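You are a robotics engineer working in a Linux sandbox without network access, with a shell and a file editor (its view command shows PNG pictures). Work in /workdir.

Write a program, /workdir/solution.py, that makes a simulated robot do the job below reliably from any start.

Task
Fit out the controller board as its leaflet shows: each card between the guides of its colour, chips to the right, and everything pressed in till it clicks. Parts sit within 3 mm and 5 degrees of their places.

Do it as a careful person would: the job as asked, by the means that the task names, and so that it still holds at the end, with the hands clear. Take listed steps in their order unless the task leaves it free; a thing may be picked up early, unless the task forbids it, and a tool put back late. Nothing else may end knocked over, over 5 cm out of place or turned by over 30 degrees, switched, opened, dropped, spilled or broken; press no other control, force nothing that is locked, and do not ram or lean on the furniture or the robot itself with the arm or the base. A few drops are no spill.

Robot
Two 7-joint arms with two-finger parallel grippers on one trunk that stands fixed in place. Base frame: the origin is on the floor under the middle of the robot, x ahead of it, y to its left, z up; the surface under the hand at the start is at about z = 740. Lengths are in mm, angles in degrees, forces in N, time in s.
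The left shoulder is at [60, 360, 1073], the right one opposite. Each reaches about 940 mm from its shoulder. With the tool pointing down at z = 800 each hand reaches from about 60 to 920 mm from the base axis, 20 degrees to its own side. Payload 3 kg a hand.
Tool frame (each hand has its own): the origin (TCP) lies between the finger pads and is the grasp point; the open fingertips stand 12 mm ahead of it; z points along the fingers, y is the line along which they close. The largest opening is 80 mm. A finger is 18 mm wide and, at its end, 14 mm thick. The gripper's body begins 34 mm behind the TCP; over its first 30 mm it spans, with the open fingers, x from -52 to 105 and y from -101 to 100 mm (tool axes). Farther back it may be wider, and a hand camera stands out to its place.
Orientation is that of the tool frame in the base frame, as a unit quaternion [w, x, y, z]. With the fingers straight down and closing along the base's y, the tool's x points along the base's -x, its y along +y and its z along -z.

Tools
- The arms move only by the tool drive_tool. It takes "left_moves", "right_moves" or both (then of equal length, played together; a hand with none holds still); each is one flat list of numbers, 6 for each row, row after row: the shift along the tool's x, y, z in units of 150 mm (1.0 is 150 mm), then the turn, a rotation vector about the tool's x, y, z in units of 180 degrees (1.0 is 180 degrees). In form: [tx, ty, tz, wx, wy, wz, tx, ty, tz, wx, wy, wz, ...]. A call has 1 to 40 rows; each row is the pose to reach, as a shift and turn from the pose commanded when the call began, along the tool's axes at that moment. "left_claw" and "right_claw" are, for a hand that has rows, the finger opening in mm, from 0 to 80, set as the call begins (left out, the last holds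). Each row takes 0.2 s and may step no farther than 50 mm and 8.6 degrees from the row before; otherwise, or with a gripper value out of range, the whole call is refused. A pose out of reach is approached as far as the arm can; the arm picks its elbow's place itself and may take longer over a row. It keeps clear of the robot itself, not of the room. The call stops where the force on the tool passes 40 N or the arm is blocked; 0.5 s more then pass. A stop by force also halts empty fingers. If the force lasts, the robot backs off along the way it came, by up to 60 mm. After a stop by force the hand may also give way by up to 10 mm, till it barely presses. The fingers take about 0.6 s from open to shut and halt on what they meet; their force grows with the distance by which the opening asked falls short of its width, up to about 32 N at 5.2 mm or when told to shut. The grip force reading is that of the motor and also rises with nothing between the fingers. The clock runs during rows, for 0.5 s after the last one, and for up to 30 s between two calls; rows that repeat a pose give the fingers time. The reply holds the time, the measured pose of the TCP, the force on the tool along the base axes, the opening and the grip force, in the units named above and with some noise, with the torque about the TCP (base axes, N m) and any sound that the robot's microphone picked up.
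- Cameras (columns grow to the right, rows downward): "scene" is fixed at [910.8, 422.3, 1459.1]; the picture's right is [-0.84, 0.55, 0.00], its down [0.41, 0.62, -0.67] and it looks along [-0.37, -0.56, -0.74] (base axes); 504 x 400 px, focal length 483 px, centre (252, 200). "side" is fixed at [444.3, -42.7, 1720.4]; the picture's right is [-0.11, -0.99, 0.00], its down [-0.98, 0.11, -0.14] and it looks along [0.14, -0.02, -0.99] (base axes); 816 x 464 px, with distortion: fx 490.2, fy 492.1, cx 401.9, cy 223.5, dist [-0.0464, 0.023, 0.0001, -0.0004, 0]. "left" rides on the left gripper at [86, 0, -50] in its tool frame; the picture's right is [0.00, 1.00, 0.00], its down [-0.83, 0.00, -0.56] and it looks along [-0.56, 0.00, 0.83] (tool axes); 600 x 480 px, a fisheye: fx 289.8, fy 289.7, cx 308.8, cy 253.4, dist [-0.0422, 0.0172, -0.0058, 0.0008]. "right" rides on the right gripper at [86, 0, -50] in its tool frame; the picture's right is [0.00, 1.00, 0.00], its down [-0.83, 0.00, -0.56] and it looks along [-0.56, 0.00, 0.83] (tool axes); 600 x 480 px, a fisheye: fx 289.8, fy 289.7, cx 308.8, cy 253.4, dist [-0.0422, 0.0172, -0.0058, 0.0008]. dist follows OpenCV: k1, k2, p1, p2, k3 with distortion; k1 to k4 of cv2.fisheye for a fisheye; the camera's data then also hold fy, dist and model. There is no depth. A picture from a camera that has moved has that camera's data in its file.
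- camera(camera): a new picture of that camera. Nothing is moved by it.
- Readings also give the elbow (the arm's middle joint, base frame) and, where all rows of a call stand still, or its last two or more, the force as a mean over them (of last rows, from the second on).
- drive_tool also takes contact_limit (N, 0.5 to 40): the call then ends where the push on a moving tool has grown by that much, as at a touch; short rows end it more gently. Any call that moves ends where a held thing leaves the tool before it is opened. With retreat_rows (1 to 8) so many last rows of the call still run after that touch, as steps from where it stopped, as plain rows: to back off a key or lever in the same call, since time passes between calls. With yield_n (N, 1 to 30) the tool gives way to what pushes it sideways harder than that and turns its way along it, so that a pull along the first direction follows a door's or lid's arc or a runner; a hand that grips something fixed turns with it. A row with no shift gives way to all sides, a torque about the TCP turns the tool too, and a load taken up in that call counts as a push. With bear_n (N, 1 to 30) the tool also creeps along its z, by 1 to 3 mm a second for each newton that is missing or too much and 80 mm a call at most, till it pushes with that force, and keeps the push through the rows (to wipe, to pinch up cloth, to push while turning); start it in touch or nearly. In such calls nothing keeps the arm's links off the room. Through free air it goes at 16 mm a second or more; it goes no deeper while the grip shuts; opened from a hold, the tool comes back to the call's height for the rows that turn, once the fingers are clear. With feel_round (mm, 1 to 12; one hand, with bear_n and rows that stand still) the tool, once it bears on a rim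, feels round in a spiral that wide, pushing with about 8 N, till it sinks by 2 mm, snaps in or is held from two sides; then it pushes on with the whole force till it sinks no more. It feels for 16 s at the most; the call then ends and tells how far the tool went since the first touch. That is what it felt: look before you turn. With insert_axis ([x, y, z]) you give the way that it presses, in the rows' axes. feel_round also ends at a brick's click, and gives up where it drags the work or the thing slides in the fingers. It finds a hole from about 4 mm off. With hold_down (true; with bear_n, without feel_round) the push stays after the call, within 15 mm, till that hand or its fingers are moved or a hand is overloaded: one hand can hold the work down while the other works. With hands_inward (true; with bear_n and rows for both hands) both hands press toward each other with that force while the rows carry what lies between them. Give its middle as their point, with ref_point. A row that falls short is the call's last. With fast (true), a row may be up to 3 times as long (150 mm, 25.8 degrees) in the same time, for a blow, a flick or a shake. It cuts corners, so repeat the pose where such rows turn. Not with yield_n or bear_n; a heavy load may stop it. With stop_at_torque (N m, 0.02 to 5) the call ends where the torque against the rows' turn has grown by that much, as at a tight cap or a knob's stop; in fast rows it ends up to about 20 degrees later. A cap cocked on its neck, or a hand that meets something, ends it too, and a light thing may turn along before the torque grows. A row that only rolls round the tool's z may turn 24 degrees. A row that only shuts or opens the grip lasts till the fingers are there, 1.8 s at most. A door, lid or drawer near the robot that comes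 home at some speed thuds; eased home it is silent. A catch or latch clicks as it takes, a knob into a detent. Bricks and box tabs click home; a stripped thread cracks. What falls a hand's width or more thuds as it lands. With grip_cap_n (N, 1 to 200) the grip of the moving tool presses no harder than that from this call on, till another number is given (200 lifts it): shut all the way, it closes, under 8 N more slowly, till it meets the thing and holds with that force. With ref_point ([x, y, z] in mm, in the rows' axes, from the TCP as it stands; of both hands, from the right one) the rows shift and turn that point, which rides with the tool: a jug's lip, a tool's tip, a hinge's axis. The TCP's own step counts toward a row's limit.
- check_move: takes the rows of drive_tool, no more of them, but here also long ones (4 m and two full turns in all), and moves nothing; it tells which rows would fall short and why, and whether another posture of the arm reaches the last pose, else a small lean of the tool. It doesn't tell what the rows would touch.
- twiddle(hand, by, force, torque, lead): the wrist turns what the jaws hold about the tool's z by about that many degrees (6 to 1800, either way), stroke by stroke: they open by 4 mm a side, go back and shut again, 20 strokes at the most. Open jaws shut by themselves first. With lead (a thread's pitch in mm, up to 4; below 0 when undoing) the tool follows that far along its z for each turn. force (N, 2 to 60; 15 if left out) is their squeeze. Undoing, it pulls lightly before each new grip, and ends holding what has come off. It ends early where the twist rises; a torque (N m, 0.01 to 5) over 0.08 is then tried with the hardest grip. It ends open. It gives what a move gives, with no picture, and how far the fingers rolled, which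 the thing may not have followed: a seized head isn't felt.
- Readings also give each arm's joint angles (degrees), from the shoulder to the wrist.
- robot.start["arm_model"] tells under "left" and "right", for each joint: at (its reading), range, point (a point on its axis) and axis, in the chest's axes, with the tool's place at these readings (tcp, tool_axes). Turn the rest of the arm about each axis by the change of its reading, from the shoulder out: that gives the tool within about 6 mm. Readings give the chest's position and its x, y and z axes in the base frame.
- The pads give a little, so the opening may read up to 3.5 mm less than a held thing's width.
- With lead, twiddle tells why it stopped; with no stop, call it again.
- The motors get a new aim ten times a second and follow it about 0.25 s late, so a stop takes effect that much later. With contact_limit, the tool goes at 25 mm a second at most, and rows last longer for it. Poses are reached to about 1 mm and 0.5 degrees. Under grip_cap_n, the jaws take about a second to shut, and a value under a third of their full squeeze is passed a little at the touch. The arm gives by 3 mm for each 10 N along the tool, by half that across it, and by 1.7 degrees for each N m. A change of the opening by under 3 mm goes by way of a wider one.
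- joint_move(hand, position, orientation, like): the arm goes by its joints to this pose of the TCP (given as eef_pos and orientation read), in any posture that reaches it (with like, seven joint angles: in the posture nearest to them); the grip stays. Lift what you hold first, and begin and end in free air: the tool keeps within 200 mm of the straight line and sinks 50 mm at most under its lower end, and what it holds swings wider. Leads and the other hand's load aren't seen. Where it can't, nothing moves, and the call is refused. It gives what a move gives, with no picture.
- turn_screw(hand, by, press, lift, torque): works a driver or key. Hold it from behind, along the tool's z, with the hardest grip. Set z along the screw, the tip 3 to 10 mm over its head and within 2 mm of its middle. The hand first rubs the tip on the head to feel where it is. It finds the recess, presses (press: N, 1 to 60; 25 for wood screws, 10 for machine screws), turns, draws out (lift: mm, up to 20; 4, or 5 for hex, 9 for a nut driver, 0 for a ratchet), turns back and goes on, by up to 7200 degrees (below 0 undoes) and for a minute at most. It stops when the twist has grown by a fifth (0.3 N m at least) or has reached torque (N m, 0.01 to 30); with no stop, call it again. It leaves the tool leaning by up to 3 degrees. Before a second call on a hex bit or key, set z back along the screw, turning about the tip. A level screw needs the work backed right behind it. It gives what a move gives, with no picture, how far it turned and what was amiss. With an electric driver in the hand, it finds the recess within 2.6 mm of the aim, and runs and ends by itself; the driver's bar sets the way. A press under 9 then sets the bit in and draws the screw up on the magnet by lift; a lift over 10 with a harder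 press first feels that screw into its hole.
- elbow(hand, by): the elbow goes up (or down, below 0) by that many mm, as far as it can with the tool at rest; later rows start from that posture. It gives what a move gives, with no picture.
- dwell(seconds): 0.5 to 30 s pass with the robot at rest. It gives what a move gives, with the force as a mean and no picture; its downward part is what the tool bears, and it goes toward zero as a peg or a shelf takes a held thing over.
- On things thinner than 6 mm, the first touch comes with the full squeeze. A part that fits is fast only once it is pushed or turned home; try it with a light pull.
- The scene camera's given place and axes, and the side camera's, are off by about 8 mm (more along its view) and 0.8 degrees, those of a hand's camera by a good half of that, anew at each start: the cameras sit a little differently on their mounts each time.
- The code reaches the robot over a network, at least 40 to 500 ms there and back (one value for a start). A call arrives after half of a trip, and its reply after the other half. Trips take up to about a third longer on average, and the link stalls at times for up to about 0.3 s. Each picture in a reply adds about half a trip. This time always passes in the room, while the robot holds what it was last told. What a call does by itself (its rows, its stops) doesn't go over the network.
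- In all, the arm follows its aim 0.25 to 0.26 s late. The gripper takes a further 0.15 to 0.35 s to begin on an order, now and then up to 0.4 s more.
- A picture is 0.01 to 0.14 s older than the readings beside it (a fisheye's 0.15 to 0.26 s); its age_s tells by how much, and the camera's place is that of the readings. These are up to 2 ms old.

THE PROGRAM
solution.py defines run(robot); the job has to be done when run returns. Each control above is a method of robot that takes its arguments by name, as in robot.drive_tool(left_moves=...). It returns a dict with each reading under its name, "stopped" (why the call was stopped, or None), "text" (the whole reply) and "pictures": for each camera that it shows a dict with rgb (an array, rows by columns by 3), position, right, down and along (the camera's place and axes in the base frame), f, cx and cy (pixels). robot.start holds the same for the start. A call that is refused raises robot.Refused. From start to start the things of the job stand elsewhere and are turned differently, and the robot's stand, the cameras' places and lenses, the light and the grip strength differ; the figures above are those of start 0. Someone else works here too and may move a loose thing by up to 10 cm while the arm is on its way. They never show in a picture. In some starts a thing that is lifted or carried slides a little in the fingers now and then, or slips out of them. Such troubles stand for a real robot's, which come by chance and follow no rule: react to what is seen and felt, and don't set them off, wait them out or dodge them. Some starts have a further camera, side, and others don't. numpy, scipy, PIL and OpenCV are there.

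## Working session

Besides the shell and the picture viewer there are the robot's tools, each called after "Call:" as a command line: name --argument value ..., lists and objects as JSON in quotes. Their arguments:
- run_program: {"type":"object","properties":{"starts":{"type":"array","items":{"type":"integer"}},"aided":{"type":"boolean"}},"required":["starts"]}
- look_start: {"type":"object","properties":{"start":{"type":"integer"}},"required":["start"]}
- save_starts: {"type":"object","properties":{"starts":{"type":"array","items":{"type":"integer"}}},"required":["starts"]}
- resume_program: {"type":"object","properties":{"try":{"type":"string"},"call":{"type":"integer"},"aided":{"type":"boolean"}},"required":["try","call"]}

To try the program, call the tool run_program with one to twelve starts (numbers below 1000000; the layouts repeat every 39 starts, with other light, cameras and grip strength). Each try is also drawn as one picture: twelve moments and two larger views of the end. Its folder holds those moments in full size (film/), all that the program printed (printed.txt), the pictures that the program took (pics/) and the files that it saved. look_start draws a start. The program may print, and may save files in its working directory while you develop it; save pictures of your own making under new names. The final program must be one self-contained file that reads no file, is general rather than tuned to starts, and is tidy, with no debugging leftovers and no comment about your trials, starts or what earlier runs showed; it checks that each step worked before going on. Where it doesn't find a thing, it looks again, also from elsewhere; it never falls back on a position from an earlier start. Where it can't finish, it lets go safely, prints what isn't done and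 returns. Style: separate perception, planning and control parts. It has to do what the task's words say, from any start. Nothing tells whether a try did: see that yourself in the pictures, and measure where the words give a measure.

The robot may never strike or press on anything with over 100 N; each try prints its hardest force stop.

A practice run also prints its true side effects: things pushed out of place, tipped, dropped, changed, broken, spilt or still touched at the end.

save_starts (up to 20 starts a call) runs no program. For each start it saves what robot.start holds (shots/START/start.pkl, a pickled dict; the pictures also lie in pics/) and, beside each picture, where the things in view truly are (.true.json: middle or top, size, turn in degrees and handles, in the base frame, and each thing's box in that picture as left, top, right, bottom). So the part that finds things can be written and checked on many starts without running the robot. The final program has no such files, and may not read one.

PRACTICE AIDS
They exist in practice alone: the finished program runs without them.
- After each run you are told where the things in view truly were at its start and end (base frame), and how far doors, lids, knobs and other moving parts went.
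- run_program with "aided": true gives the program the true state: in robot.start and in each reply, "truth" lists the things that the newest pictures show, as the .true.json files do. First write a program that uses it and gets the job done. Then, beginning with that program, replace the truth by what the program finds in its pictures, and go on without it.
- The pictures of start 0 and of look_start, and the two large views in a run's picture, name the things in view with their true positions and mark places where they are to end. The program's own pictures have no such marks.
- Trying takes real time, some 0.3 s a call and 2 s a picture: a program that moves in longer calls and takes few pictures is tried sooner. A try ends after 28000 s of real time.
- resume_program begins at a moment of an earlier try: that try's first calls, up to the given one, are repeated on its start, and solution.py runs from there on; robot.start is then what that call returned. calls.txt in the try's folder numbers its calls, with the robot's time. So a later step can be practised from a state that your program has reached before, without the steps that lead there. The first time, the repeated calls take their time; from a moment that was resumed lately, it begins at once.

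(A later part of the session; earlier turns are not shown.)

```bash
cd /workdir && cat src/l_plan.py src/a_base.py
```

```text
PAD = grid(np.arange(-8.5, 9), [0], np.arange(-9.5, 12))
# How much wider than a part the fingers may be opened beside it, and what that costs.
GAPS = ((14, 0), (9, 0.4), (6, 1.2), (3.5, 3))
TRANSFER_COST, PRESS_COST = 4, 2.5
PARKED = {"right": frame((400, -390, 1040), DOWN), "left": frame((400, 450, 1040), DOWN)}


def pinches(shape):
    """The ways to close the fingers on a shape: a frame whose y is that way, the half sizes in it, and a cost."""
    sideways = yawed(shape.body, np.arange(0, max(360 // shape.turns, 90), 90))
    ways = [(way, np.abs(shape.half @ way[:3, :3]), abs(way[0, 1]) * max(shape.body[2] - 40, 0) / 12)
            for way in sideways]
    endways = frame(shape.height / 2 * EZ, np.transpose([[EY, EZ, EX], [-EY, -EZ, EX]], (0, 2, 1)))
    return ways + [(way, np.array([shape.half[1], shape.height / 2, shape.half[0]]), 2) for way in endways
                   if shape.height < 60]


@lru_cache(None)
def grasps_of(shape):
    """Ways to hold a shape, but for its symmetry: the tool's poses in its frame, and what each costs."""
    poses, costs = [], []
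    for (way, half, penalty), pitch in itertools.product(pinches(shape), range(-180, 180, 5)):
        endways, rotation = abs(way[2, 1]) > 0.5, turn(pitch * EY) @ DOWN
        if endways and abs(pitch - 90) > 15 and (shape.turns > 2 or pitch < 0):
            continue
        pad, side = PAD @ rotation.T, -1 if rotation[0, 2] < 0 else 1
        across = np.append(side * (half[0] - 1.5 - (side * pad[:, 0]).max() - 2.5 * np.arange(-4, 10)), 0)
        places = grid(across, [0], np.arange(half[2] + 8, -half[2] - 9, -2.5))
        face, scale = ((3.5, 1, half[2]), 2.2) if shape.turns > 2 and not endways else (half, 1)
        touching = (np.abs(places[:, None] + pad) < face).all(-1)
        count = touching.sum(1) + 1e-6
        on_pad = touching @ PAD / count[:, None]
        off_centre = np.abs(places[:, 0] + on_pad @ rotation[0])
        shallow = (np.abs(places - 11 * rotation[:, 2]) > half).any(1)
        cost = (180 / scale / count - 0.6).clip(0) + 0.15 * off_centre + 0.04 * (np.abs(on_pad[:, 0]) + half[1])
        for k in np.flatnonzero((scale * count > 45) & (off_centre < 6) & (on_pad[:, 2] > 0.9) & shallow):
            tool = way @ frame(places[k], rotation)
            x, y, z = carry(inverse(tool), shape.skin).T
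            between = y[(np.abs(x) < 8) & (z < 10.5) & (z > -9)]
            if z.min() > -28 and np.abs(y[(np.abs(x) < 11) & (z < 14)]).max() < half[1] + 0.2 \
                    and (not endways or (len(between) and np.ptp(between) > 2 * half[1] - 0.5)):
                poses.append(tool)
                costs.append(cost[k] + penalty)
    return np.array(poses), np.array(costs)


def snatches(shape, pose):
    """Rough ways to take a thing however it lies: the tool's poses, how wide it is there, and what each costs."""
    points, normals, _ = shape.solids.at(pose).surface(int(3 * shape.shadow))
    middle, bit, found = points.mean(0), np.linalg.norm(normals[0]), []
    for yaw, pitch, slant in grid(range(0, 360, 15), range(-48, 49, 12), range(-30, 31, 15)):
        rotation = turn(yaw * EZ) @ turn(slant * EX) @ turn(pitch * EY) @ DOWN
        local, facing = (points - middle) @ rotation, unit(normals) @ rotation[:, 1]
        places = grid(np.arange(-36, 37, 4), local[:, 2].min() + np.arange(-6, 28, 2.5))
        contacts = []
        for side in (-1, 1):
            face = np.column_stack([local, 1 - side * facing])[side * facing > 0.6]
            under = (np.abs(face[:, 0] - places[:, :1]) < 7) & (np.abs(face[:, 2] - places[:, 1:]) < 9.5)
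            reach = np.where(under, side * face[:, 1], -1e3)
            touching = under & (reach > reach.max(1, keepdims=True, initial=-1e3) - 1.5)
            contacts.append((touching @ face / touching.sum(1, keepdims=True).clip(1), bit * touching.sum(1)))
        (first, second), areas = map(np.array, zip(*contacts))
        width, centre, twist = (second - first)[:, 1], (first + second)[:, :3] / 2, (first + second)[:, 3]
        skew = np.linalg.norm((second - first)[:, ::2], axis=1) / width.clip(1)
        lever = np.linalg.norm(centre @ rotation[:2].T, axis=1)
        cost = 60 / areas.min(0).clip(1) + 4 * skew + 12 * twist + lever / 8
        rows = np.flatnonzero((areas.min(0) > 8) & (skew < 0.8) & (width > 7) & (width < 74))
        tools = frame(middle, rotation) @ frame(np.insert(places[rows], 1, centre[rows, 1], 1))
        found.append((tools, np.ceil(width[rows]), cost[rows]))
    return map(np.concatenate, zip(*found))


def clear_of_other_arm(name, tools):
    """Whether a hand at each of the poses keeps clear of the other arm when that is parked."""
    other = PARKED[HANDS[1 - HANDS.index(name)]]
    x, y = (tools[:, :2, 3] - other[:2, 3]).T
    return (y * np.sign(other[1, 3]) < -195) & (np.hypot(x, y) > 260)


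def width_at(shape, grips):
    """How wide the shape is between the fingers."""
    return 2 * np.append(shape.half[:2], shape.height / 2)[np.abs(grips[..., :3, 1]).argmax(-1)]


@dataclass(eq=False)
class Stop:
    """A place where a part can be let go: on the "table", in a "slot", or "loosely" or "home" in its socket.

    Its depth is how far the part then reaches into the hole.
    """
    way: str
    pose: np.ndarray
    depth: float = 0
    holder: Thing = None

    @property
    def final(self):
        return self.way in ("loosely", "home")


@dataclass
class Transfer:
    """One hand takes a part with one grip and lets it go at a stop, where it is to have the target's pose.

    With no stop, the grip is a rough one that only serves to put the part aside.
    """
    hand: str
    grip: np.ndarray
    opening: float
    cost: float
    stop: Stop = None
    target: np.ndarray = None
    release: float = 0


def socket_stops(shape, socket):
    loosely = [Stop("loosely", shifted(socket, (shape.entry - 3) * EZ), 3)] if shape.entry < 20 else []
    return [Stop("home", socket, shape.entry)] + loosely


class Planner:
    """Finds the cheapest chain of transfers that takes a part to one of its goals."""

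    def __init__(self, arms, solids, shape, failures=(), held=None):
        """Failures are pairs of a hand and a tool's pose to be avoided; held is the hand and grip that have it."""
        self.terrain, self.shape, self.failures, self.held = Terrain(solids), shape, failures, held
        self.routers = [Router(arms[name], self.terrain) for name in HANDS]
        self.grips, self.grip_costs = grasps_of(shape)
        if held:
            self.grips, self.grip_costs = np.vstack([self.grips, [held[1]]]), np.append(self.grip_costs, 0)
        self.widths = width_at(shape, self.grips).round()
        self.families = np.unique(self.grips[:, :3, :3].round(3) + 0, axis=0, return_inverse=True)[1].ravel()
        self.ratings = {}

    def clearance_costs(self, tools, widths, ease):
        """What the hand's closeness to other things costs at each pose, and the best opening there."""
        costs, openings = np.full(len(tools), np.inf), np.zeros(len(tools))
        tilt, slant = np.degrees(np.arccos((-tools[:, 2, 2]).clip(-1, 1))), np.abs(tools[:, 2, 1])
        rows = np.flatnonzero(tools[:, 2, 3] > TABLE + 12)
        body = MARGIN_COSTS[self.terrain.room_at(tools[rows], HAND_SKIN)]
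        rows, body = rows[body < np.inf], body[body < np.inf]
        for width, (gap, penalty) in itertools.product(np.unique(widths), GAPS):
            some = rows[(widths[rows] == width) & (costs[rows] > penalty * ease[rows])]
            fingers = finger_skin(min(width + gap, 80))
            cost = MARGIN_COSTS[self.terrain.room_at(tools[some], fingers, skim=True)] + penalty * ease[some]
            openings[some[cost < costs[some]]] = width + gap
            costs[some] = np.minimum(costs[some], cost)
        costs[rows] += body + (tilt[rows] / 50) ** 2 + 8 * slant[rows]
        return costs, openings

    def reach_costs(self, tools, families, clearance):
        """What each pose costs each arm; one posture is sought for each family of like poses."""
        costs = np.full((len(HANDS), len(tools)), np.inf)
        for cost, name, router in zip(costs, HANDS, self.routers):
            stretch = router.arm.stretch(tools)
            rows = np.flatnonzero((clearance < np.inf) & (stretch < 712) & clear_of_other_arm(name, tools))
            rows = rows[np.argsort(clearance[rows])]
            _, first, family = np.unique(families[rows], return_index=True, return_inverse=True)
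            cost[rows] = router.postures(tools[rows[first]], 110)[1][family] + (stretch[rows] - 690).clip(0) / 15
            for _, failed in filter(lambda failure: failure[0] == name, self.failures):
                cost[rows] += 4 * (np.linalg.norm(difference(failed, tools[rows]), axis=1) < 22)
        return costs

    def rate(self, stops):
        """For each stop, hand and grip: the cost, and the part's spin and the opening that go with it."""
        new = [stop for stop in stops if stop not in self.ratings]
        if new:
            poses = np.array([stop.pose for stop in new])[:, None] @ self.shape.spins
            slant, rise = (poses[..., 2, :3] @ self.grips[:, :3, k].T for k in (1, 2))
            stop, spin, grip = np.nonzero((rise < -0.47) & (np.abs(slant) < 0.42))
            tools, ease = poses[stop, spin] @ self.grips[grip], np.array([0.4 if s.final else 1 for s in new])
            costs, openings = np.full((len(HANDS), *rise.shape), np.inf, np.float32), np.zeros(rise.shape, np.float32)
            clearance, openings[stop, spin, grip] = self.clearance_costs(tools, self.widths[grip], ease[stop])
            for width in np.unique(self.widths):
                rows = np.flatnonzero((self.widths[grip] == width) & (clearance < np.inf))
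                clearance[rows[self.terrain.room_at(tools[rows], finger_skin(width), True) == len(MARGINS)]] = np.inf
            families = np.ravel_multi_index((stop, spin, self.families[grip]), rise.shape)
            costs[:, stop, spin, grip] = clearance + self.reach_costs(tools, families, clearance)
            for stop, cost, opening in zip(new, costs.swapaxes(0, 1), openings):
                self.ratings[stop] = cost.min(1), cost.argmin(1), opening
        return np.array([self.ratings[stop][0] for stop in stops])

    def choice(self, stop, hand, grip):
        _, spins, openings = self.ratings[stop]
        return self.shape.spins[spins[hand, grip]], openings[spins[hand, grip], grip]

    def chain(self, start, goals, between):
        """The first transfer of the cheapest chain, or None. With no start, the part is in a hand."""
        stops = goals + between
        rates = self.rate(stops)
        to_go = np.array([PRESS_COST * (stop.way == "loosely") for stop in goals] + [np.inf] * len(between))
        for _ in range(4):
            holding = (rates + to_go[:, None, None]).min(0) + self.grip_costs + TRANSFER_COST
            to_go[len(goals):] = (rates[len(goals):] + holding).min((1, 2))
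        if start:
            totals = self.rate([start])[0] + holding
            hand, grip = np.unravel_index(totals.argmin(), totals.shape)
            cost, (spin, opening) = totals[hand, grip], self.choice(start, hand, grip)
        else:
            hand, grip = HANDS.index(self.held[0]), -1
            cost, spin, opening = holding[hand, grip], np.eye(4), 0
        if cost == np.inf:
            return None
        stop = stops[(rates[:, hand, grip] + to_go).argmin()]
        last_spin, release = self.choice(stop, hand, grip)
        return Transfer(HANDS[hand], spin @ self.grips[grip], opening, cost, stop,
                        stop.pose @ last_spin @ inverse(spin), release)

    def table_stops(self, spots, rests):
        return [Stop("table", self.shape.resting(rest, spot, yaw)) for spot in spots for rest in rests
                for yaw in range(0, 360 // self.shape.turns if abs(rest[2, 2]) > 0.9 else 360, 45)]

    def plan(self, pose, goals, slots, spots):
        """The next transfer for a part, by way of slots and spots on the table where that is better."""
        start, between, best = None if self.held else Stop("table", pose), [], None
        if start and self.rate([start]).min() == np.inf:
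            return None
        rests = self.shape.rests
        steady = (rests[:, 2, 2] > -0.9) & (np.abs(rests[:, 2, 0]) < 0.9)
        for more, bound in (([], 3), (slots, 4.5), (self.table_stops(spots, rests[steady]), np.inf),
                            (self.table_stops(spots, rests[~steady]), np.inf)):
            between += more
            best = self.chain(start, goals, between)
            if best and best.cost < bound * TRANSFER_COST:
                break
        return best

    def snatch(self, pose):
        """The best rough grip on a part, or None; here the part itself has to be among the solids."""
        tools, widths, costs = snatches(self.shape, pose)
        clearance, openings = self.clearance_costs(tools, widths, np.ones(len(tools)))
        families = np.unique(tools[:, :3, :3].round(3) + 0, axis=0, return_inverse=True)[1].ravel()
        costs = costs + clearance + self.reach_costs(tools, families, clearance)
        if costs.min(initial=np.inf) == np.inf:
            return None
        hand, best = np.unravel_index(costs.argmin(), costs.shape)
        return Transfer(HANDS[hand], inverse(pose) @ tools[best], openings[best], costs.min())

    def press(self, pose):
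        """The hand and the tool's pose with which shut fingers best touch the top of the part, or None."""
        leans = [0 * EX] + [angle * axis for angle in (-35, -25, -15, 15, 25, 35) for axis in (EX, EY)]
        rotations = (turn(np.outer(np.arange(0, 360, 15), EZ))[:, None] @ turn(leans) @ DOWN).reshape(-1, 3, 3)
        lowest = -np.sign(rotations[:, 2].round(3)) * [9, 14, 12]
        tools = frame(carry(pose, self.shape.height * EZ), rotations) @ frame(-lowest)
        clearance = (MARGIN_COSTS[self.terrain.room_at(tools, np.vstack([FINGER_SKIN, HAND_SKIN]))]
                     + 12 * (1 + rotations[:, 2, 2]))
        costs = clearance + self.reach_costs(tools, np.arange(len(tools)), clearance)
        hand, best = np.unravel_index(costs.argmin(), costs.shape)
        return (HANDS[hand], tools[best]) if costs.min() < np.inf else None
"""Fit out the controller board as its leaflet shows.

Lengths are in mm and angles in degrees; a pose is a 4 x 4 matrix in the base frame.
The file has four parts: the shapes of things, perception, planning and control.
"""
import itertools
import re
from dataclasses import dataclass
from functools import cached_property, lru_cache

import cv2
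import numpy as np
from scipy.ndimage import gaussian_filter
from scipy.spatial import ConvexHull
from scipy.spatial.transform import Rotation

EX, EY, EZ = np.eye(3)
HANDS = ("right", "left")


def turn(vector):
    """The rotation matrices of rotation vectors."""
    vector = np.array(vector, float)
    flat = Rotation.from_rotvec(vector.reshape(-1, 3), degrees=True).as_matrix()
    return flat.reshape(vector.shape + (3,))


def turn_vector(matrix):
    """The rotation vectors of rotation matrices."""
    m = np.asarray(matrix)[..., :3, :3]
    return Rotation.from_matrix(m.reshape(-1, 3, 3)).as_rotvec(degrees=True).reshape(m.shape[:-1])


def frame(position=(0, 0, 0), rotation=np.eye(3)):
    position, rotation = np.asarray(position, float), np.asarray(rotation, float)
    pose = np.zeros(np.broadcast_shapes(position.shape[:-1], rotation.shape[:-2]) + (4, 4))
    pose[..., :3, :3], pose[..., :3, 3], pose[..., 3, 3] = rotation, position, 1
    return pose


def yawed(position, yaw):
    return frame(position, turn(np.multiply.outer(yaw, EZ)))


def shifted(pose, shift):
    return frame(pose[..., :3, 3] + shift, pose[..., :3, :3])


def nudged(pose, change):
    """The pose after a shift and a turn along its own axes."""
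    change = np.asarray(change, float)
    return pose @ frame(change[..., :3], turn(change[..., 3:]))


def difference(pose, other):
    """The shift and turn that nudge pose into other."""
    step = inverse(pose) @ other
    return np.concatenate([step[..., :3, 3], turn_vector(step)], -1)


def inverse(pose):
    back = np.swapaxes(pose[..., :3, :3], -1, -2)
    return frame(-(back @ pose[..., :3, 3:])[..., 0], back)


def carry(pose, points):
    """Points given in the pose's frame, expressed in the frame outside it."""
    if np.ndim(points) == 1:
        return pose[..., :3, :3] @ np.asarray(points, float) + pose[..., :3, 3]
    return points @ np.swapaxes(pose[..., :3, :3], -1, -2) + pose[..., None, :3, 3]


def unit(vector):
    return vector / (np.linalg.norm(vector, axis=-1, keepdims=True) + 1e-12)


def grid(*axes):
    return np.stack(np.meshgrid(*axes, indexing="ij"), -1).reshape(-1, len(axes)).astype(float)


def spread(low, high, step):
    return np.linspace(low, high, int(np.ceil(abs(high - low) / step)) + 1)


def read_pose(reply, hand):
    w, x, y, z = reply[f"{hand}_orientation"]
    return frame(reply[f"{hand}_eef_pos"], Rotation.from_quat([x, y, z, w]).as_matrix())
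```

```bash
cd /workdir && cat src/b_shapes.py; cat log.py res.py tmp/x1.py brief.py; ls runs | tail -40
```

```text
# ======================================================================================
# Shapes: the things of the job and the hand, built of boxes and upright cylinders
# ======================================================================================

TABLE = 740.0

# Each material's red, green and blue as multiples of the table's, and how much darker and brighter it may look.
COLOURS = {
    "table": (1.04, 1.04, 1.04, 0.30, 0.15), "circuit": (0.44, 0.60, 0.52, 0.50, 0.20),
    "black": (0.42, 0.38, 0.42, 0.90, 0.25), "white": (1.52, 1.34, 1.42, 0.40, 0.25),
    "yellow": (1.69, 1.19, 0.39, 0.45, 0.20), "orange": (1.50, 0.69, 0.33, 0.45, 0.20),
    "red": (1.25, 0.37, 0.38, 0.45, 0.20), "green": (0.49, 0.84, 0.58, 0.45, 0.20),
    "blue": (0.37, 0.56, 1.08, 0.35, 0.20), "purple": (0.59, 0.33, 0.75, 0.40, 0.25),
    "navy": (0.25, 0.29, 0.48, 0.35, 0.20), "brass": (0.72, 0.56, 0.36, 0.40, 0.35),
}
MATERIALS = (*COLOURS, "unknown")
GROUND, CIRCUIT, UNKNOWN = map(MATERIALS.index, ("table", "circuit", "unknown"))
# A material, another that it is easily taken for, and how much that one counts for it.
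LOOKALIKES = (("circuit", "green", 0.7), ("green", "circuit", 0.3), ("blue", "navy", 0.7), ("navy", "blue", 0.5),
              ("white", "black", 0.3), ("yellow", "brass", 0.5), ("brass", "yellow", 0.7))


@dataclass
class Solids:
    pose: np.ndarray
    half: np.ndarray
    round: np.ndarray
    material: np.ndarray

    def at(self, pose):
        return Solids(pose @ self.pose, self.half, self.round, self.material)

    def cast(self, origin, rays):
        """For rays from one point: how far the first solid is, and its material (-1 for none)."""
        offset = self.pose[:, :3, 3] - origin
        clear = (offset ** 2).sum(1) - (self.half ** 2).sum(1)
        ray, solid = np.nonzero(rays @ offset.T > np.where(clear > 0, np.sqrt(np.abs(clear)), -np.inf))
        start = -np.einsum("si,sij->sj", offset, self.pose[:, :3, :3])
        way = np.einsum("ni,nij->nj", rays[ray], self.pose[solid, :3, :3])
        reach = pierce(start[solid], way, self.half[solid], self.round[solid])
        hits = np.flatnonzero(np.isfinite(reach))
        hits = hits[np.argsort(-reach[hits])]
        distance, material = np.full(len(rays), np.inf), np.full(len(rays), -1)
        distance[ray[hits]], material[ray[hits]] = reach[hits], self.material[solid[hits]]
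        return distance, material

    def contains(self, point):
        return (np.abs(carry(inverse(self.pose), point)) < self.half).all(1).any()

    def lattice(self, step, inset=0.0, skin=False):
        """Points that fill the solids or cover their skin, and each point's material."""
        points, materials = [], []
        for pose, half, is_round, material in zip(self.pose, self.half, self.round, self.material):
            half = np.maximum(half - inset, 0)
            local = grid(*(spread(-h, h, step) for h in half))
            if skin:
                local = local[(np.abs(local) >= half - 1e-6).any(1)]
            if is_round:
                local[:, :2] = unit(local[:, :2]) * np.abs(local[:, :2]).max(1, keepdims=True)
            points.append(carry(pose, local))
            materials.append(np.full(len(local), material))
        return np.vstack(points), np.concatenate(materials)

    def surface(self, count):
        """About so many points spread evenly over the faces: place, normal times area, and material."""
        areas = 4 * self.half.prod(1, keepdims=True) / self.half * np.where(self.round, np.pi / 4, 1)[:, None]
        ends = np.cumsum(np.repeat(areas, 2))
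        face = np.searchsorted(ends, (np.arange(count) + 0.5) / count * ends[-1])
        solid, normals = face // 6, np.eye(3)[face // 2 % 3] * (face % 2 * 2 - 1)[:, None]
        local = np.where(normals, normals, np.outer(np.arange(count), [0.8192, 0.6710, 0.5497]) % 1 * 2 - 1)
        rounded = self.round[solid]
        local[rounded, :2] = unit(local[rounded, :2]) * np.abs(local[rounded, :2]).max(1, keepdims=True)
        normals = np.where((rounded & (normals[:, 2] == 0))[:, None], local * [1, 1, 0], normals)
        points, normals = np.einsum("nij,knj->kni", self.pose[solid, :3, :3], [local * self.half[solid], normals])
        return points + self.pose[solid, :3, 3], normals * ends[-1] / count, self.material[solid]

    def outline(self, step):
        """Points on the edges: place, direction, the normals of both faces, material and smoothness."""
        rows = []
        for pose, half, is_round, material in zip(self.pose, self.half, self.round, self.material):
            local = []
            if is_round:
                for angle in range(0, 360, 15):
                    out, before, after = turn(np.outer([angle, angle - 7.5, angle + 7.5], EZ)) @ EX
                    local += [(out * half + up * half, np.cross(EZ, out), out, up, 0) for up in (EZ, -EZ)]
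                    local += [(out * half + z * EZ, EZ, before, after, 1) for z in stations(half[2], step)]
            else:
                for i, a, b in itertools.product(range(3), (-1, 1), (-1, 1)):
                    along, first, second = np.roll(np.eye(3), -i, 0) * [[1], [a], [b]]
                    local += [((first + second) * half + s * along, along, first, second, 0)
                              for s in stations(half[i], step)]
            rows += [[*carry(pose, point), *(np.array(ways) @ pose[:3, :3].T).ravel(), material, smooth]
                     for point, *ways, smooth in local]
        return np.array(rows)


def stations(half, step):
    """Places along an edge, short of its corners."""
    if half < 2:
        return []
    count = int(np.ceil((2 * half - 2) / step))
    return (np.arange(count) + 0.5) / count * (2 * half - 2) - half + 1


def pierce(start, way, half, is_round):
    """How far rays go before they enter a box or cylinder, all in that solid's own frame."""
    way = np.where(np.abs(way) < 1e-9, 1e-9, way)
    middle, span = -start / way, half / np.abs(way)
    enter, leave = (middle - span).max(-1), (middle + span).min(-1)
    square = (way[..., :2] ** 2).sum(-1)
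    middle = -(start * way)[..., :2].sum(-1) / square
    room = half[..., 0] ** 2 - ((start + middle[..., None] * way)[..., :2] ** 2).sum(-1)
    span = np.sign(room) * np.sqrt(np.abs(room) / square)
    enter = np.where(is_round, np.maximum(enter, middle - span), enter)
    leave = np.where(is_round, np.minimum(leave, middle + span), leave)
    return np.where((enter < leave) & (enter > 0), enter, np.inf)


def box(material, size, heights, at=(0, 0), is_round=False):
    return Solids(frame([[*at, np.mean(heights)]]), np.array([[*size, heights[1] - heights[0]]]) / 2,
                  np.array([is_round]), np.array([MATERIALS.index(material)]))


def cylinder(material, radius, heights, at=(0, 0)):
    return box(material, (2 * radius, 2 * radius), heights, at, True)


def hole(size, height, at, is_round=False, material="black"):
    """An opening in a face at this height, as the eye sees it."""
    return box(material, size, (height - 0.1, height + 0.1), at, is_round)


def rim(material, size, width, height):
    """A flat frame, so wide, around a rectangle."""
    (x, y), heights = size, (height - 1, height)
    return [box(material, (width, y), heights, (side * (x + width) / 2, 0)) for side in (-1, 1)] + [
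        box(material, (x, width), heights, (0, side * (y + width) / 2)) for side in (-1, 1)]


def join(groups):
    return Solids(*(np.concatenate(values) for values in zip(*(vars(group).values() for group in groups))))


UPRIGHT, INVERTED = (0, 0, 0), (180, 0, 0)
ON_FACE, ON_END = (90, 0, 0), (0, 90, 0)
WAYS = unit(np.array([way for way in grid(*[range(-2, 3)] * 3) if np.abs(way).max() == 2]))


class Shape:
    """A rigid thing. Its frame lies under its middle, with z upward and x along its longer side.

    The first solid is the one to grip. A turn about z by 360 / turns leaves the shape as it is.
    """

    def __init__(self, solids, turns=1, rests=(UPRIGHT,), entry=0.0, step=3.0):
        self.solids, self.turns, self.entry = join(solids), turns, entry
        self.body, self.half = self.solids.pose[0, :3, 3], self.solids.half[0]
        self.colour = self.solids.material[0]
        self.edges = self.solids.outline(step)
        self.edges = self.edges[self.edges[:, 12] != UNKNOWN]
        self.skin = self.solids.lattice(max(step, 4), skin=True)[0]
        hull = ConvexHull(self.skin)
        self.corners, self.shadow = self.skin[hull.vertices], hull.area / 4
        self.height = round(self.skin[:, 2].max())
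        self.rests = frame(rotation=turn(rests))
        self.spins = yawed((0, 0, 0), np.arange(turns) * 360 / turns)

    @cached_property
    def patches(self):
        """Bits of the skin: place, normal times area, material, and from which of the WAYS each is seen."""
        points, normals, materials = self.solids.surface(600)
        seen = np.transpose([self.solids.cast(eye, unit(points - eye))[0] > np.linalg.norm(points - eye, axis=1) - 0.05
                             for eye in WAYS * 2000])
        kept = np.flatnonzero(seen.any(1))
        kept = kept[np.linspace(0, len(kept) - 1, 240).astype(int)]
        unhidden = seen[kept] | (normals[kept] @ WAYS.T < 0)
        return points[kept], normals[kept] * seen.any(1).sum() / 240, materials[kept], unhidden.T

    def clearance(self, poses):
        """How high the lowest point is above the table."""
        return (poses[..., 2, :3] @ self.corners.T).min(-1) + poses[..., 2, 3] - TABLE

    def resting(self, rest, place, yaw):
        """The pose on the table, with the body over the place."""
        pose = yawed((*place, TABLE), yaw) @ rest @ frame(-self.body)
        return shifted(pose, -np.multiply.outer(self.clearance(pose), EZ))


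def card_shape(colour):
    """On its back, a card leans on its tab; on its face it lies on its heat sink, if it has one."""
    solids = [box(colour, (44, 13), (69, 84)), box("circuit", (70, 1.6), (8, 70)),
              box("brass", (36, 1.6), (0, 8), (-8.5, 0))]
    if colour == "white":
        solids += [box("black", (30, 3), (28, 58), (0, -2.3))]
    else:
        solids += [box("black", (32, 9), (28, 60), (-8, -5.3)), box("unknown", (8, 9), (35, 55), (18, -5.3))]
    return Shape(solids, 1, (86.2 * EX if colour == "white" else ON_FACE, -85.5 * EX), entry=44, step=4)


def plug_shape(colour, length, loop):
    return Shape([box(colour, (length, 14), (11, 28)), box(colour, (length - 3.5, 9.5), (0, 11)),
                  box("black", (loop, 3), (35, 38))]
                 + [box("black", (3, 3), (28, 35), (side * (loop - 3) / 2, 0)) for side in (-1, 1)],
                 2, (UPRIGHT, ON_FACE, ON_END), entry=10)


def can_shape(colour, radius, height):
    return Shape([cylinder(colour, radius, (0, height)), hole((1.7 * radius,) * 2, height, (0, 0), True, "white")],
                 24, (UPRIGHT, ON_FACE, INVERTED), entry=10)


CARD_COLOURS = ("white", "red", "yellow", "green", "blue")
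SHAPES = {f"{colour} card": card_shape(colour) for colour in CARD_COLOURS}
SHAPES.update({
    "relay": Shape([box("white", (28, 21), (11, 44))]
                   + [box("brass", (6, 1), (0, 11), at) for at in grid((-8.5, 8.5), (-7, 7))],
                   2, (UPRIGHT, ON_FACE, ON_END, INVERTED), entry=10.5),
    "memory cell": can_shape("purple", 8.5, 34),
    "capacitor": can_shape("navy", 15, 46),
    "fuse": Shape([box("yellow", (29, 9), (10, 30))]
                  + [box("white", (8, 1.2), (0, 10), (x, 0)) for x in (-8.5, 8.5)],
                  2, (ON_FACE, ON_END, INVERTED), entry=10.5),
    "orange plug": plug_shape("orange", 21, 11),
    "green plug": plug_shape("green", 33, 25),
})

CARD_SLOTS = [(18, 145 - 36 * i) for i in range(5)]
RELAY_SOCKETS, FUSE_SOCKETS = [(43, -48), (43, -95)], [(-6, -48), (-6, -95)]
CELL_SOCKET, CAPACITOR_SOCKET, ORANGE_SOCKET, GREEN_SOCKET = (-25, -143), (40, -143), (-55, -98), (-55, -40)

# The leaflet's steps: what goes in, and its pose on the board when it has clicked home.
STEPS = [(f"{colour} card", frame((*at, 15))) for colour, at in zip(CARD_COLOURS, CARD_SLOTS)]
STEPS += [("relay", frame((*at, 15))) for at in RELAY_SOCKETS]
STEPS += [("memory cell", frame((*CELL_SOCKET, 13))), ("capacitor", frame((*CAPACITOR_SOCKET, 13)))]
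STEPS += [("fuse", frame((*at, 15))) for at in FUSE_SOCKETS]
STEPS += [("orange plug", yawed((*ORANGE_SOCKET, 15), 90)), ("green plug", yawed((*GREEN_SOCKET, 15), 90))]


def board_shape():
    solids = [box("circuit", (150, 340), (9, 12)), box("black", (164, 364), (0, 4))]
    for colour, (x, y) in zip(CARD_COLOURS, CARD_SLOTS):
        solids += [box("black", (61, 9), (12, 24), (x, y))]
        solids += [box(colour, (4.5, 11), (12, 66), (x + dx, y)) for dx in (-38, 38)]
        solids += [box("white", (4, 4), (12, 66), at) for at in grid((-33.7, 33.7), (-3.5, 3.5)) + (x, y)]
    for at in RELAY_SOCKETS:
        solids += [box("black", (31, 25.5), (12, 25.4), at)]
    for at in FUSE_SOCKETS:
        solids += [box("black", (32, 13.5), (12, 25.4), at)]
    solids += [cylinder("black", 11.5, (12, 23), CELL_SOCKET), cylinder("white", 18.5, (12, 23), CAPACITOR_SOCKET),
               hole((30.6, 30.6), 23, CAPACITOR_SOCKET, True, "brass"),
               box("orange", (18, 26.5), (12, 25), ORANGE_SOCKET), hole((11, 19), 25, ORANGE_SOCKET),
               box("green", (18, 38), (12, 25), GREEN_SOCKET), hole((11, 31), 25, GREEN_SOCKET)]
    return Shape(solids, step=6)


BLOCK_POCKETS, BLOCK_SLOTS = (58.75, 11.75), (-28.6, -62.7)
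STAND_SLOTS, SLOT_FLOOR, CARD_LEAN = range(-72, 73, 36), 5, frame(rotation=turn(3 * EX))
LEAFLET_LEAN = frame(rotation=turn(27 * EY))
SHAPES.update({
    "board": board_shape(),
    "board's rim": Shape(rim("circuit", (110, 300), 20, 12) + rim("table", (168, 368), 12, 1), step=6),
    "block": Shape([box("white", (50, 157.4), (0, 15))] + [hole((25, 17), 15, (0, y)) for y in BLOCK_POCKETS]
                   + [hole((26.4, 2.6), 15, (0, y)) for y in BLOCK_SLOTS], step=5),
    "stand": Shape([box("black", (82, 180), (0, 27))], 2, step=6),
    "leaflet": Shape([box("unknown", (140, 420), (0, 297), (70, 0)).at(LEAFLET_LEAN)], step=30),
    "leaflet's foot": Shape([box("white", (1, 420), (0, 24)).at(LEAFLET_LEAN), box("table", (14, 420), (0, 1), (-7, 0))]
                            + [box("table", (50, 50), (0, 1), (30, y)) for y in (-235, 235)], step=6),
})


def hand_solids(opening):
    """The two fingers, and the rest of the hand, in the tool frame."""
    fingers = [box("unknown", (18, thick), heights, (0, side * (opening + thick) / 2)) for side in (-1, 1)
               for thick, heights in ((14, (-3, 12)), (16, (-7, -3)), (18.5, (-11, -7)), (21.5, (-16, -11)),
                                      (25, (-34, -16)))]
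    rest = [box("unknown", (44, 204), (-55, -34)), box("unknown", (64, 206), (-100, -55)),
            box("unknown", (26, 34), (-85, -46), (-40, 0)), box("unknown", (20, 32), (-85, -50), (88, 0)),
            box("unknown", (82, 32), (-95, -62), (71, 0)), cylinder("unknown", 50, (-150, -100))]
    return join(fingers), join(rest)


import pickle, time, traceback
LOG, SNAP = [], []
def _fmt(v): return np.array2string(np.asarray(v, float), precision=1, suppress_small=True, separator=',').replace(' ', '')
def _log(*a): LOG.append(' '.join(map(str, a)))
_run = run
def run(robot):
    clock, job = [0], [None]
    def wrap(cls, name, after=None, before=None):
        old = getattr(cls, name)
        def new(self, *a, **k):
            b = before(self, *a, **k) if before else None
            r = old(self, *a, **k)
            if after: after(self, r, b, *a, **k)
            return r
        setattr(cls, name, new)
    calls = [0]
    def on_call(h, r, b, control, **k):
        clock[0] = r['t']; calls[0] += 1
        heard = re.findall(r'heard:[^\n]*', r['text']); went = re.findall(r'first touch: [^\n]*', r['text'])
        if control == 'drive_tool' or r['stopped'] or heard:
            kind = 'feel%g/%g' % (k['bear_n'], k['feel_round']) if 'bear_n' in k else 'grope%g' % k['contact_limit'] if 'contact_limit' in k else control[:5]
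            _log(f"    #{calls[0]} {r['t']:.0f}s {h.name[0]} {kind} {_fmt(h.pose[:3,3])} F{_fmt(r[h.name+'_wrist_force'])} w{h.opening}", *went, *heard, (r['stopped'] or '').split(': ', 1)[-1][:50])
    wrap(Hand, 'call', on_call)
    def on_view(e, v, b, hand):
        calls[0] += 1; job[0] = e; sc = e.scene; v.number = len(SNAP)
        SNAP.append(dict(hand=hand.name, tool=hand.pose, opening=hand.opening, errors=sc.errors, board=sc.board.pose, leaflet=sc.leaflet.pose, call=calls[0],
                         things=[dict(vars(t)) for t in sc.loose()], grip=hand.grip, kind=hand.part and hand.part.kind, pic=dict(hand.last), truth=last[0]))
        if hand.part and last[0]:
            P = hand.pose @ inverse(hand.grip); c = carry(P, (hand.part.shape.corners.min(0) + hand.part.shape.corners.max(0)) / 2)
            t = min(last[0], key=lambda t: np.linalg.norm(t['centre'] - c))
            _log(f"    v{v.number} TRUE {_fmt((t['centre'] - c) @ hand.pose[:3, :3])} tilt {t['tilt']} vs {np.degrees(np.arccos(min(1, P[2, 2]))):.0f}")
    last, camera = [None], robot.camera
    def my_camera(**k):
        r = camera(**k); last[0] = r.get('truth'); return r
    robot.camera = my_camera
    def on_pic(h, p, b): h.last = dict(p, rgb=cv2.imencode('.jpg', p['rgb'], [cv2.IMWRITE_JPEG_QUALITY, 97, cv2.IMWRITE_JPEG_SAMPLING_FACTOR, cv2.IMWRITE_JPEG_SAMPLING_FACTOR_444])[1])
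    wrap(Hand, 'picture', on_pic); wrap(Explorer, 'view', on_view)
    tilt = lambda P: round(np.degrees(np.arccos(min(1, -P[2, 2]))))
    wrap(Handler, 'pick', before=lambda s, part, t: _log(f'PICK #{calls[0]} {part.kind} {_fmt(part.place)} {t.hand} {'w%.0f' % width_at(part.shape, t.grip) if t.stop else 'ROUGH'} open{t.opening:.0f} tilt{tilt(part.pose @ t.grip)} cost{t.cost:.1f}'))
    wrap(Handler, 'place', before=lambda s, h, t: _log(f'  PLACE #{calls[0]} {t.stop.way} tool{_fmt((t.target @ h.grip)[:3, 3])} tilt{tilt(t.target @ h.grip)} rel{t.release:.0f}'))
    wrap(Handler, 'press', before=lambda s, p, n, t: _log(f'PRESS #{calls[0]} {p.kind} {n} {_fmt(t[:3, 3])} tilt{tilt(t)}'))
    wrap(Handler, 'put_aside', before=lambda s, *a: _log('ASIDE'))
    wrap(Scene, 'track', lambda s, r, b, v, t: _log(f'    v{v.number} track {t.kind} {_fmt(carry(r[0], t.shape.body) - t.place)} {_fmt(difference(t.pose, r[0])[3:])} g{r[1]:.2f}'))
    wrap(Scene, 'slide', lambda s, r, b, v, *a: _log(f'    v{v.number} inhand', _fmt(r)))
    wrap(Scene, 'review', lambda s, r, b, v, t=None: r or _log(f'    v{v.number} LOST', [x.kind for x in s.lost()]))
    wrap(Scene, 'seek', lambda s, r, b, V, nearby=False: _log(f'SEEK v{V[0].number}-{V[-1].number}', [(t.kind, None if t.pose is None else _fmt(t.place) + ' up%.2f' % t.pose[2, 2]) for t in b] if len(b) < 15 else '', 'lost', [x.kind for x in s.lost()]), lambda s, *a, **k: s.lost())
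    wrap(Scene, 'heights', lambda s, r, b, V: _log(f'HEIGHTS v{V[0].number}', _fmt(list(r.values()))))
    wrap(Job, 'shut_in', lambda s, r, b: _log('BOARD', _fmt(s.scene.board.pose[:2, 3]), 'early', r, 'errors', _fmt(s.scene.errors.ravel())))
    wrap(Hand, 'follow', before=lambda h, p, n=3: n < 3 and _log('!! halving', _fmt(h.joints), _fmt(p[-1])))
    wrap(Setback, '__init__', lambda s, r, b, m: _log(f'!! #{calls[0]} {m}'))
    t0 = time.process_time()
    try: _run(robot)
    except Exception:
        _log(traceback.format_exc()); print(traceback.format_exc()[-600:])
    finally:
        print(f'cpu {time.process_time() - t0:.0f} sim {clock[0]:.0f} calls {calls[0]}')
        open('log.txt', 'w').write('\n'.join(LOG) + '\n')
        pickle.dump((job[0].scene.table_colours if job[0] else None, SNAP), open('snap.pkl', 'wb'))
"""python res.py RUN N [extra.py]: build a dev solution that goes on from snap N of a run; prints the call to resume at."""
import sys,pickle,base64,zlib,numpy as np
from build import source
run,n=sys.argv[1],int(sys.argv[2])
colours,S=pickle.load(open(f'runs/{run}/snap.pkl','rb')); s={k:v for k,v in S[n].items() if k not in('pic','truth')}
def plain(v):
    if isinstance(v,dict): return {k:plain(x) for k,x in v.items()}
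    if isinstance(v,list): return [plain(x) for x in v]
    if isinstance(v,np.ndarray): return 'ARR'+repr(v.tolist())+'RRA'
    if isinstance(v,np.generic): return v.item()
    return v
text=repr(plain([colours,s])).replace("'ARR","np.array(").replace("RRA'",")")
pre=open('tmp/m.py').read()+f'''
COL,STATE={text}
_init=Job.__init__
def _resumed(self,robot):
    r=robot.dwell(seconds=0.5)
    robot.start=dict(r,arm_model=MODEL['arm_model'],pictures={{h:robot.camera(camera=h)['pictures'][h] for h in HANDS}})
    _init(self,robot); sc=self.scene; sc.table_colours,sc.errors=COL,STATE['errors']
    sc.board.pose,sc.leaflet.pose=STATE['board'],STATE['leaflet']
    T=[Thing(**t) for t in STATE['things']]; sc.stand,sc.block,sc.parts=T[0],T[1],T[2:]
    if STATE['kind']:
        h=self.hands[STATE['hand']]; h.part=[t for t in T if t.held][0]; h.grip=STATE['grip']; h.first_down=-h.pose[2,:3]
Job.__init__=_resumed
'''
open('solution.py','w').write(source()+'\n\n'+pre+''.join('\n\n'+open(f).read() for f in ['log.py']+sys.argv[3:]))
print('call',s['call'],open(f'runs/{run}/calls.txt').read().split('\n')[s['call']-1])
def _work(self):
    for step in self.undone()[:1]:
        self.persist(lambda: step not in self.undone(), lambda: self.advance(step, loosely=False), tries=7)
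Job.work=_work
Job.withdraw=lambda s:None
import sys,re,glob
for run in sys.argv[1:]:
  for d in sorted(glob.glob(f'runs/{run}*')):
    L=open(d+'/log.txt').read().split('\n'); print('==',d); ctx=''; n=0
    for l in L:
        if l.startswith(('PICK','PRESS')): ctx=l; 
        if l.startswith('  PLACE'): ctx=ctx.split(' => ')[0]+' => '+l.strip()[6:]
        m=re.search(r'TRUE (\S+) tilt (\d+) vs (\d+)',l); bad=False
        if m:
            v=eval(m.group(1)); bad=max(map(abs,v))>1.7 or abs(int(m.group(2))-int(m.group(3)))>2
        m=re.search(r'inhand \[(\S+)\]',l)
        if m: v=eval(m.group(1)); bad=max(map(abs,v))>1.5
        m=re.search(r'feel(\d+).*first touch: (\[.*?\])',l)
        if m: v=eval(m.group(2)); bad=(m.group(1)=='22' and 'snap' not in l) or max(abs(v[0]),abs(v[1]))>2.5
        if bad or l.startswith(('!!','ASIDE','HEIGHTS','Trace')) or 'LOST' in l or (l.startswith('SEEK') and 'v0-' not in l) or ' joint ' in l or 'thud' in l:
            n+=1
            if n>int(__import__('os').environ.get('N',22)): continue
            if ctx and not l.startswith('HEIGHTS'): print(' ',ctx); ctx=''
            print('   ',l.strip()[:170])
018_start479
018_start480
018_start481
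018_start482
018_start484
018_start485
019_start481
020_start470
021_start511
021_start525
021_start526
021_start529
021_start535
021_start537
022_start527
022_start528
022_start530
022_start531
022_start532
022_start533
022_start536
022_start538
022_start539
022_start540
022_start541
022_start542
023_start543
023_start544
023_start545
023_start547
023_start549
023_start554
023_start556
023_start559
023_start563
023_start567
023_start568
023_start574
024_start559
025_start543
```

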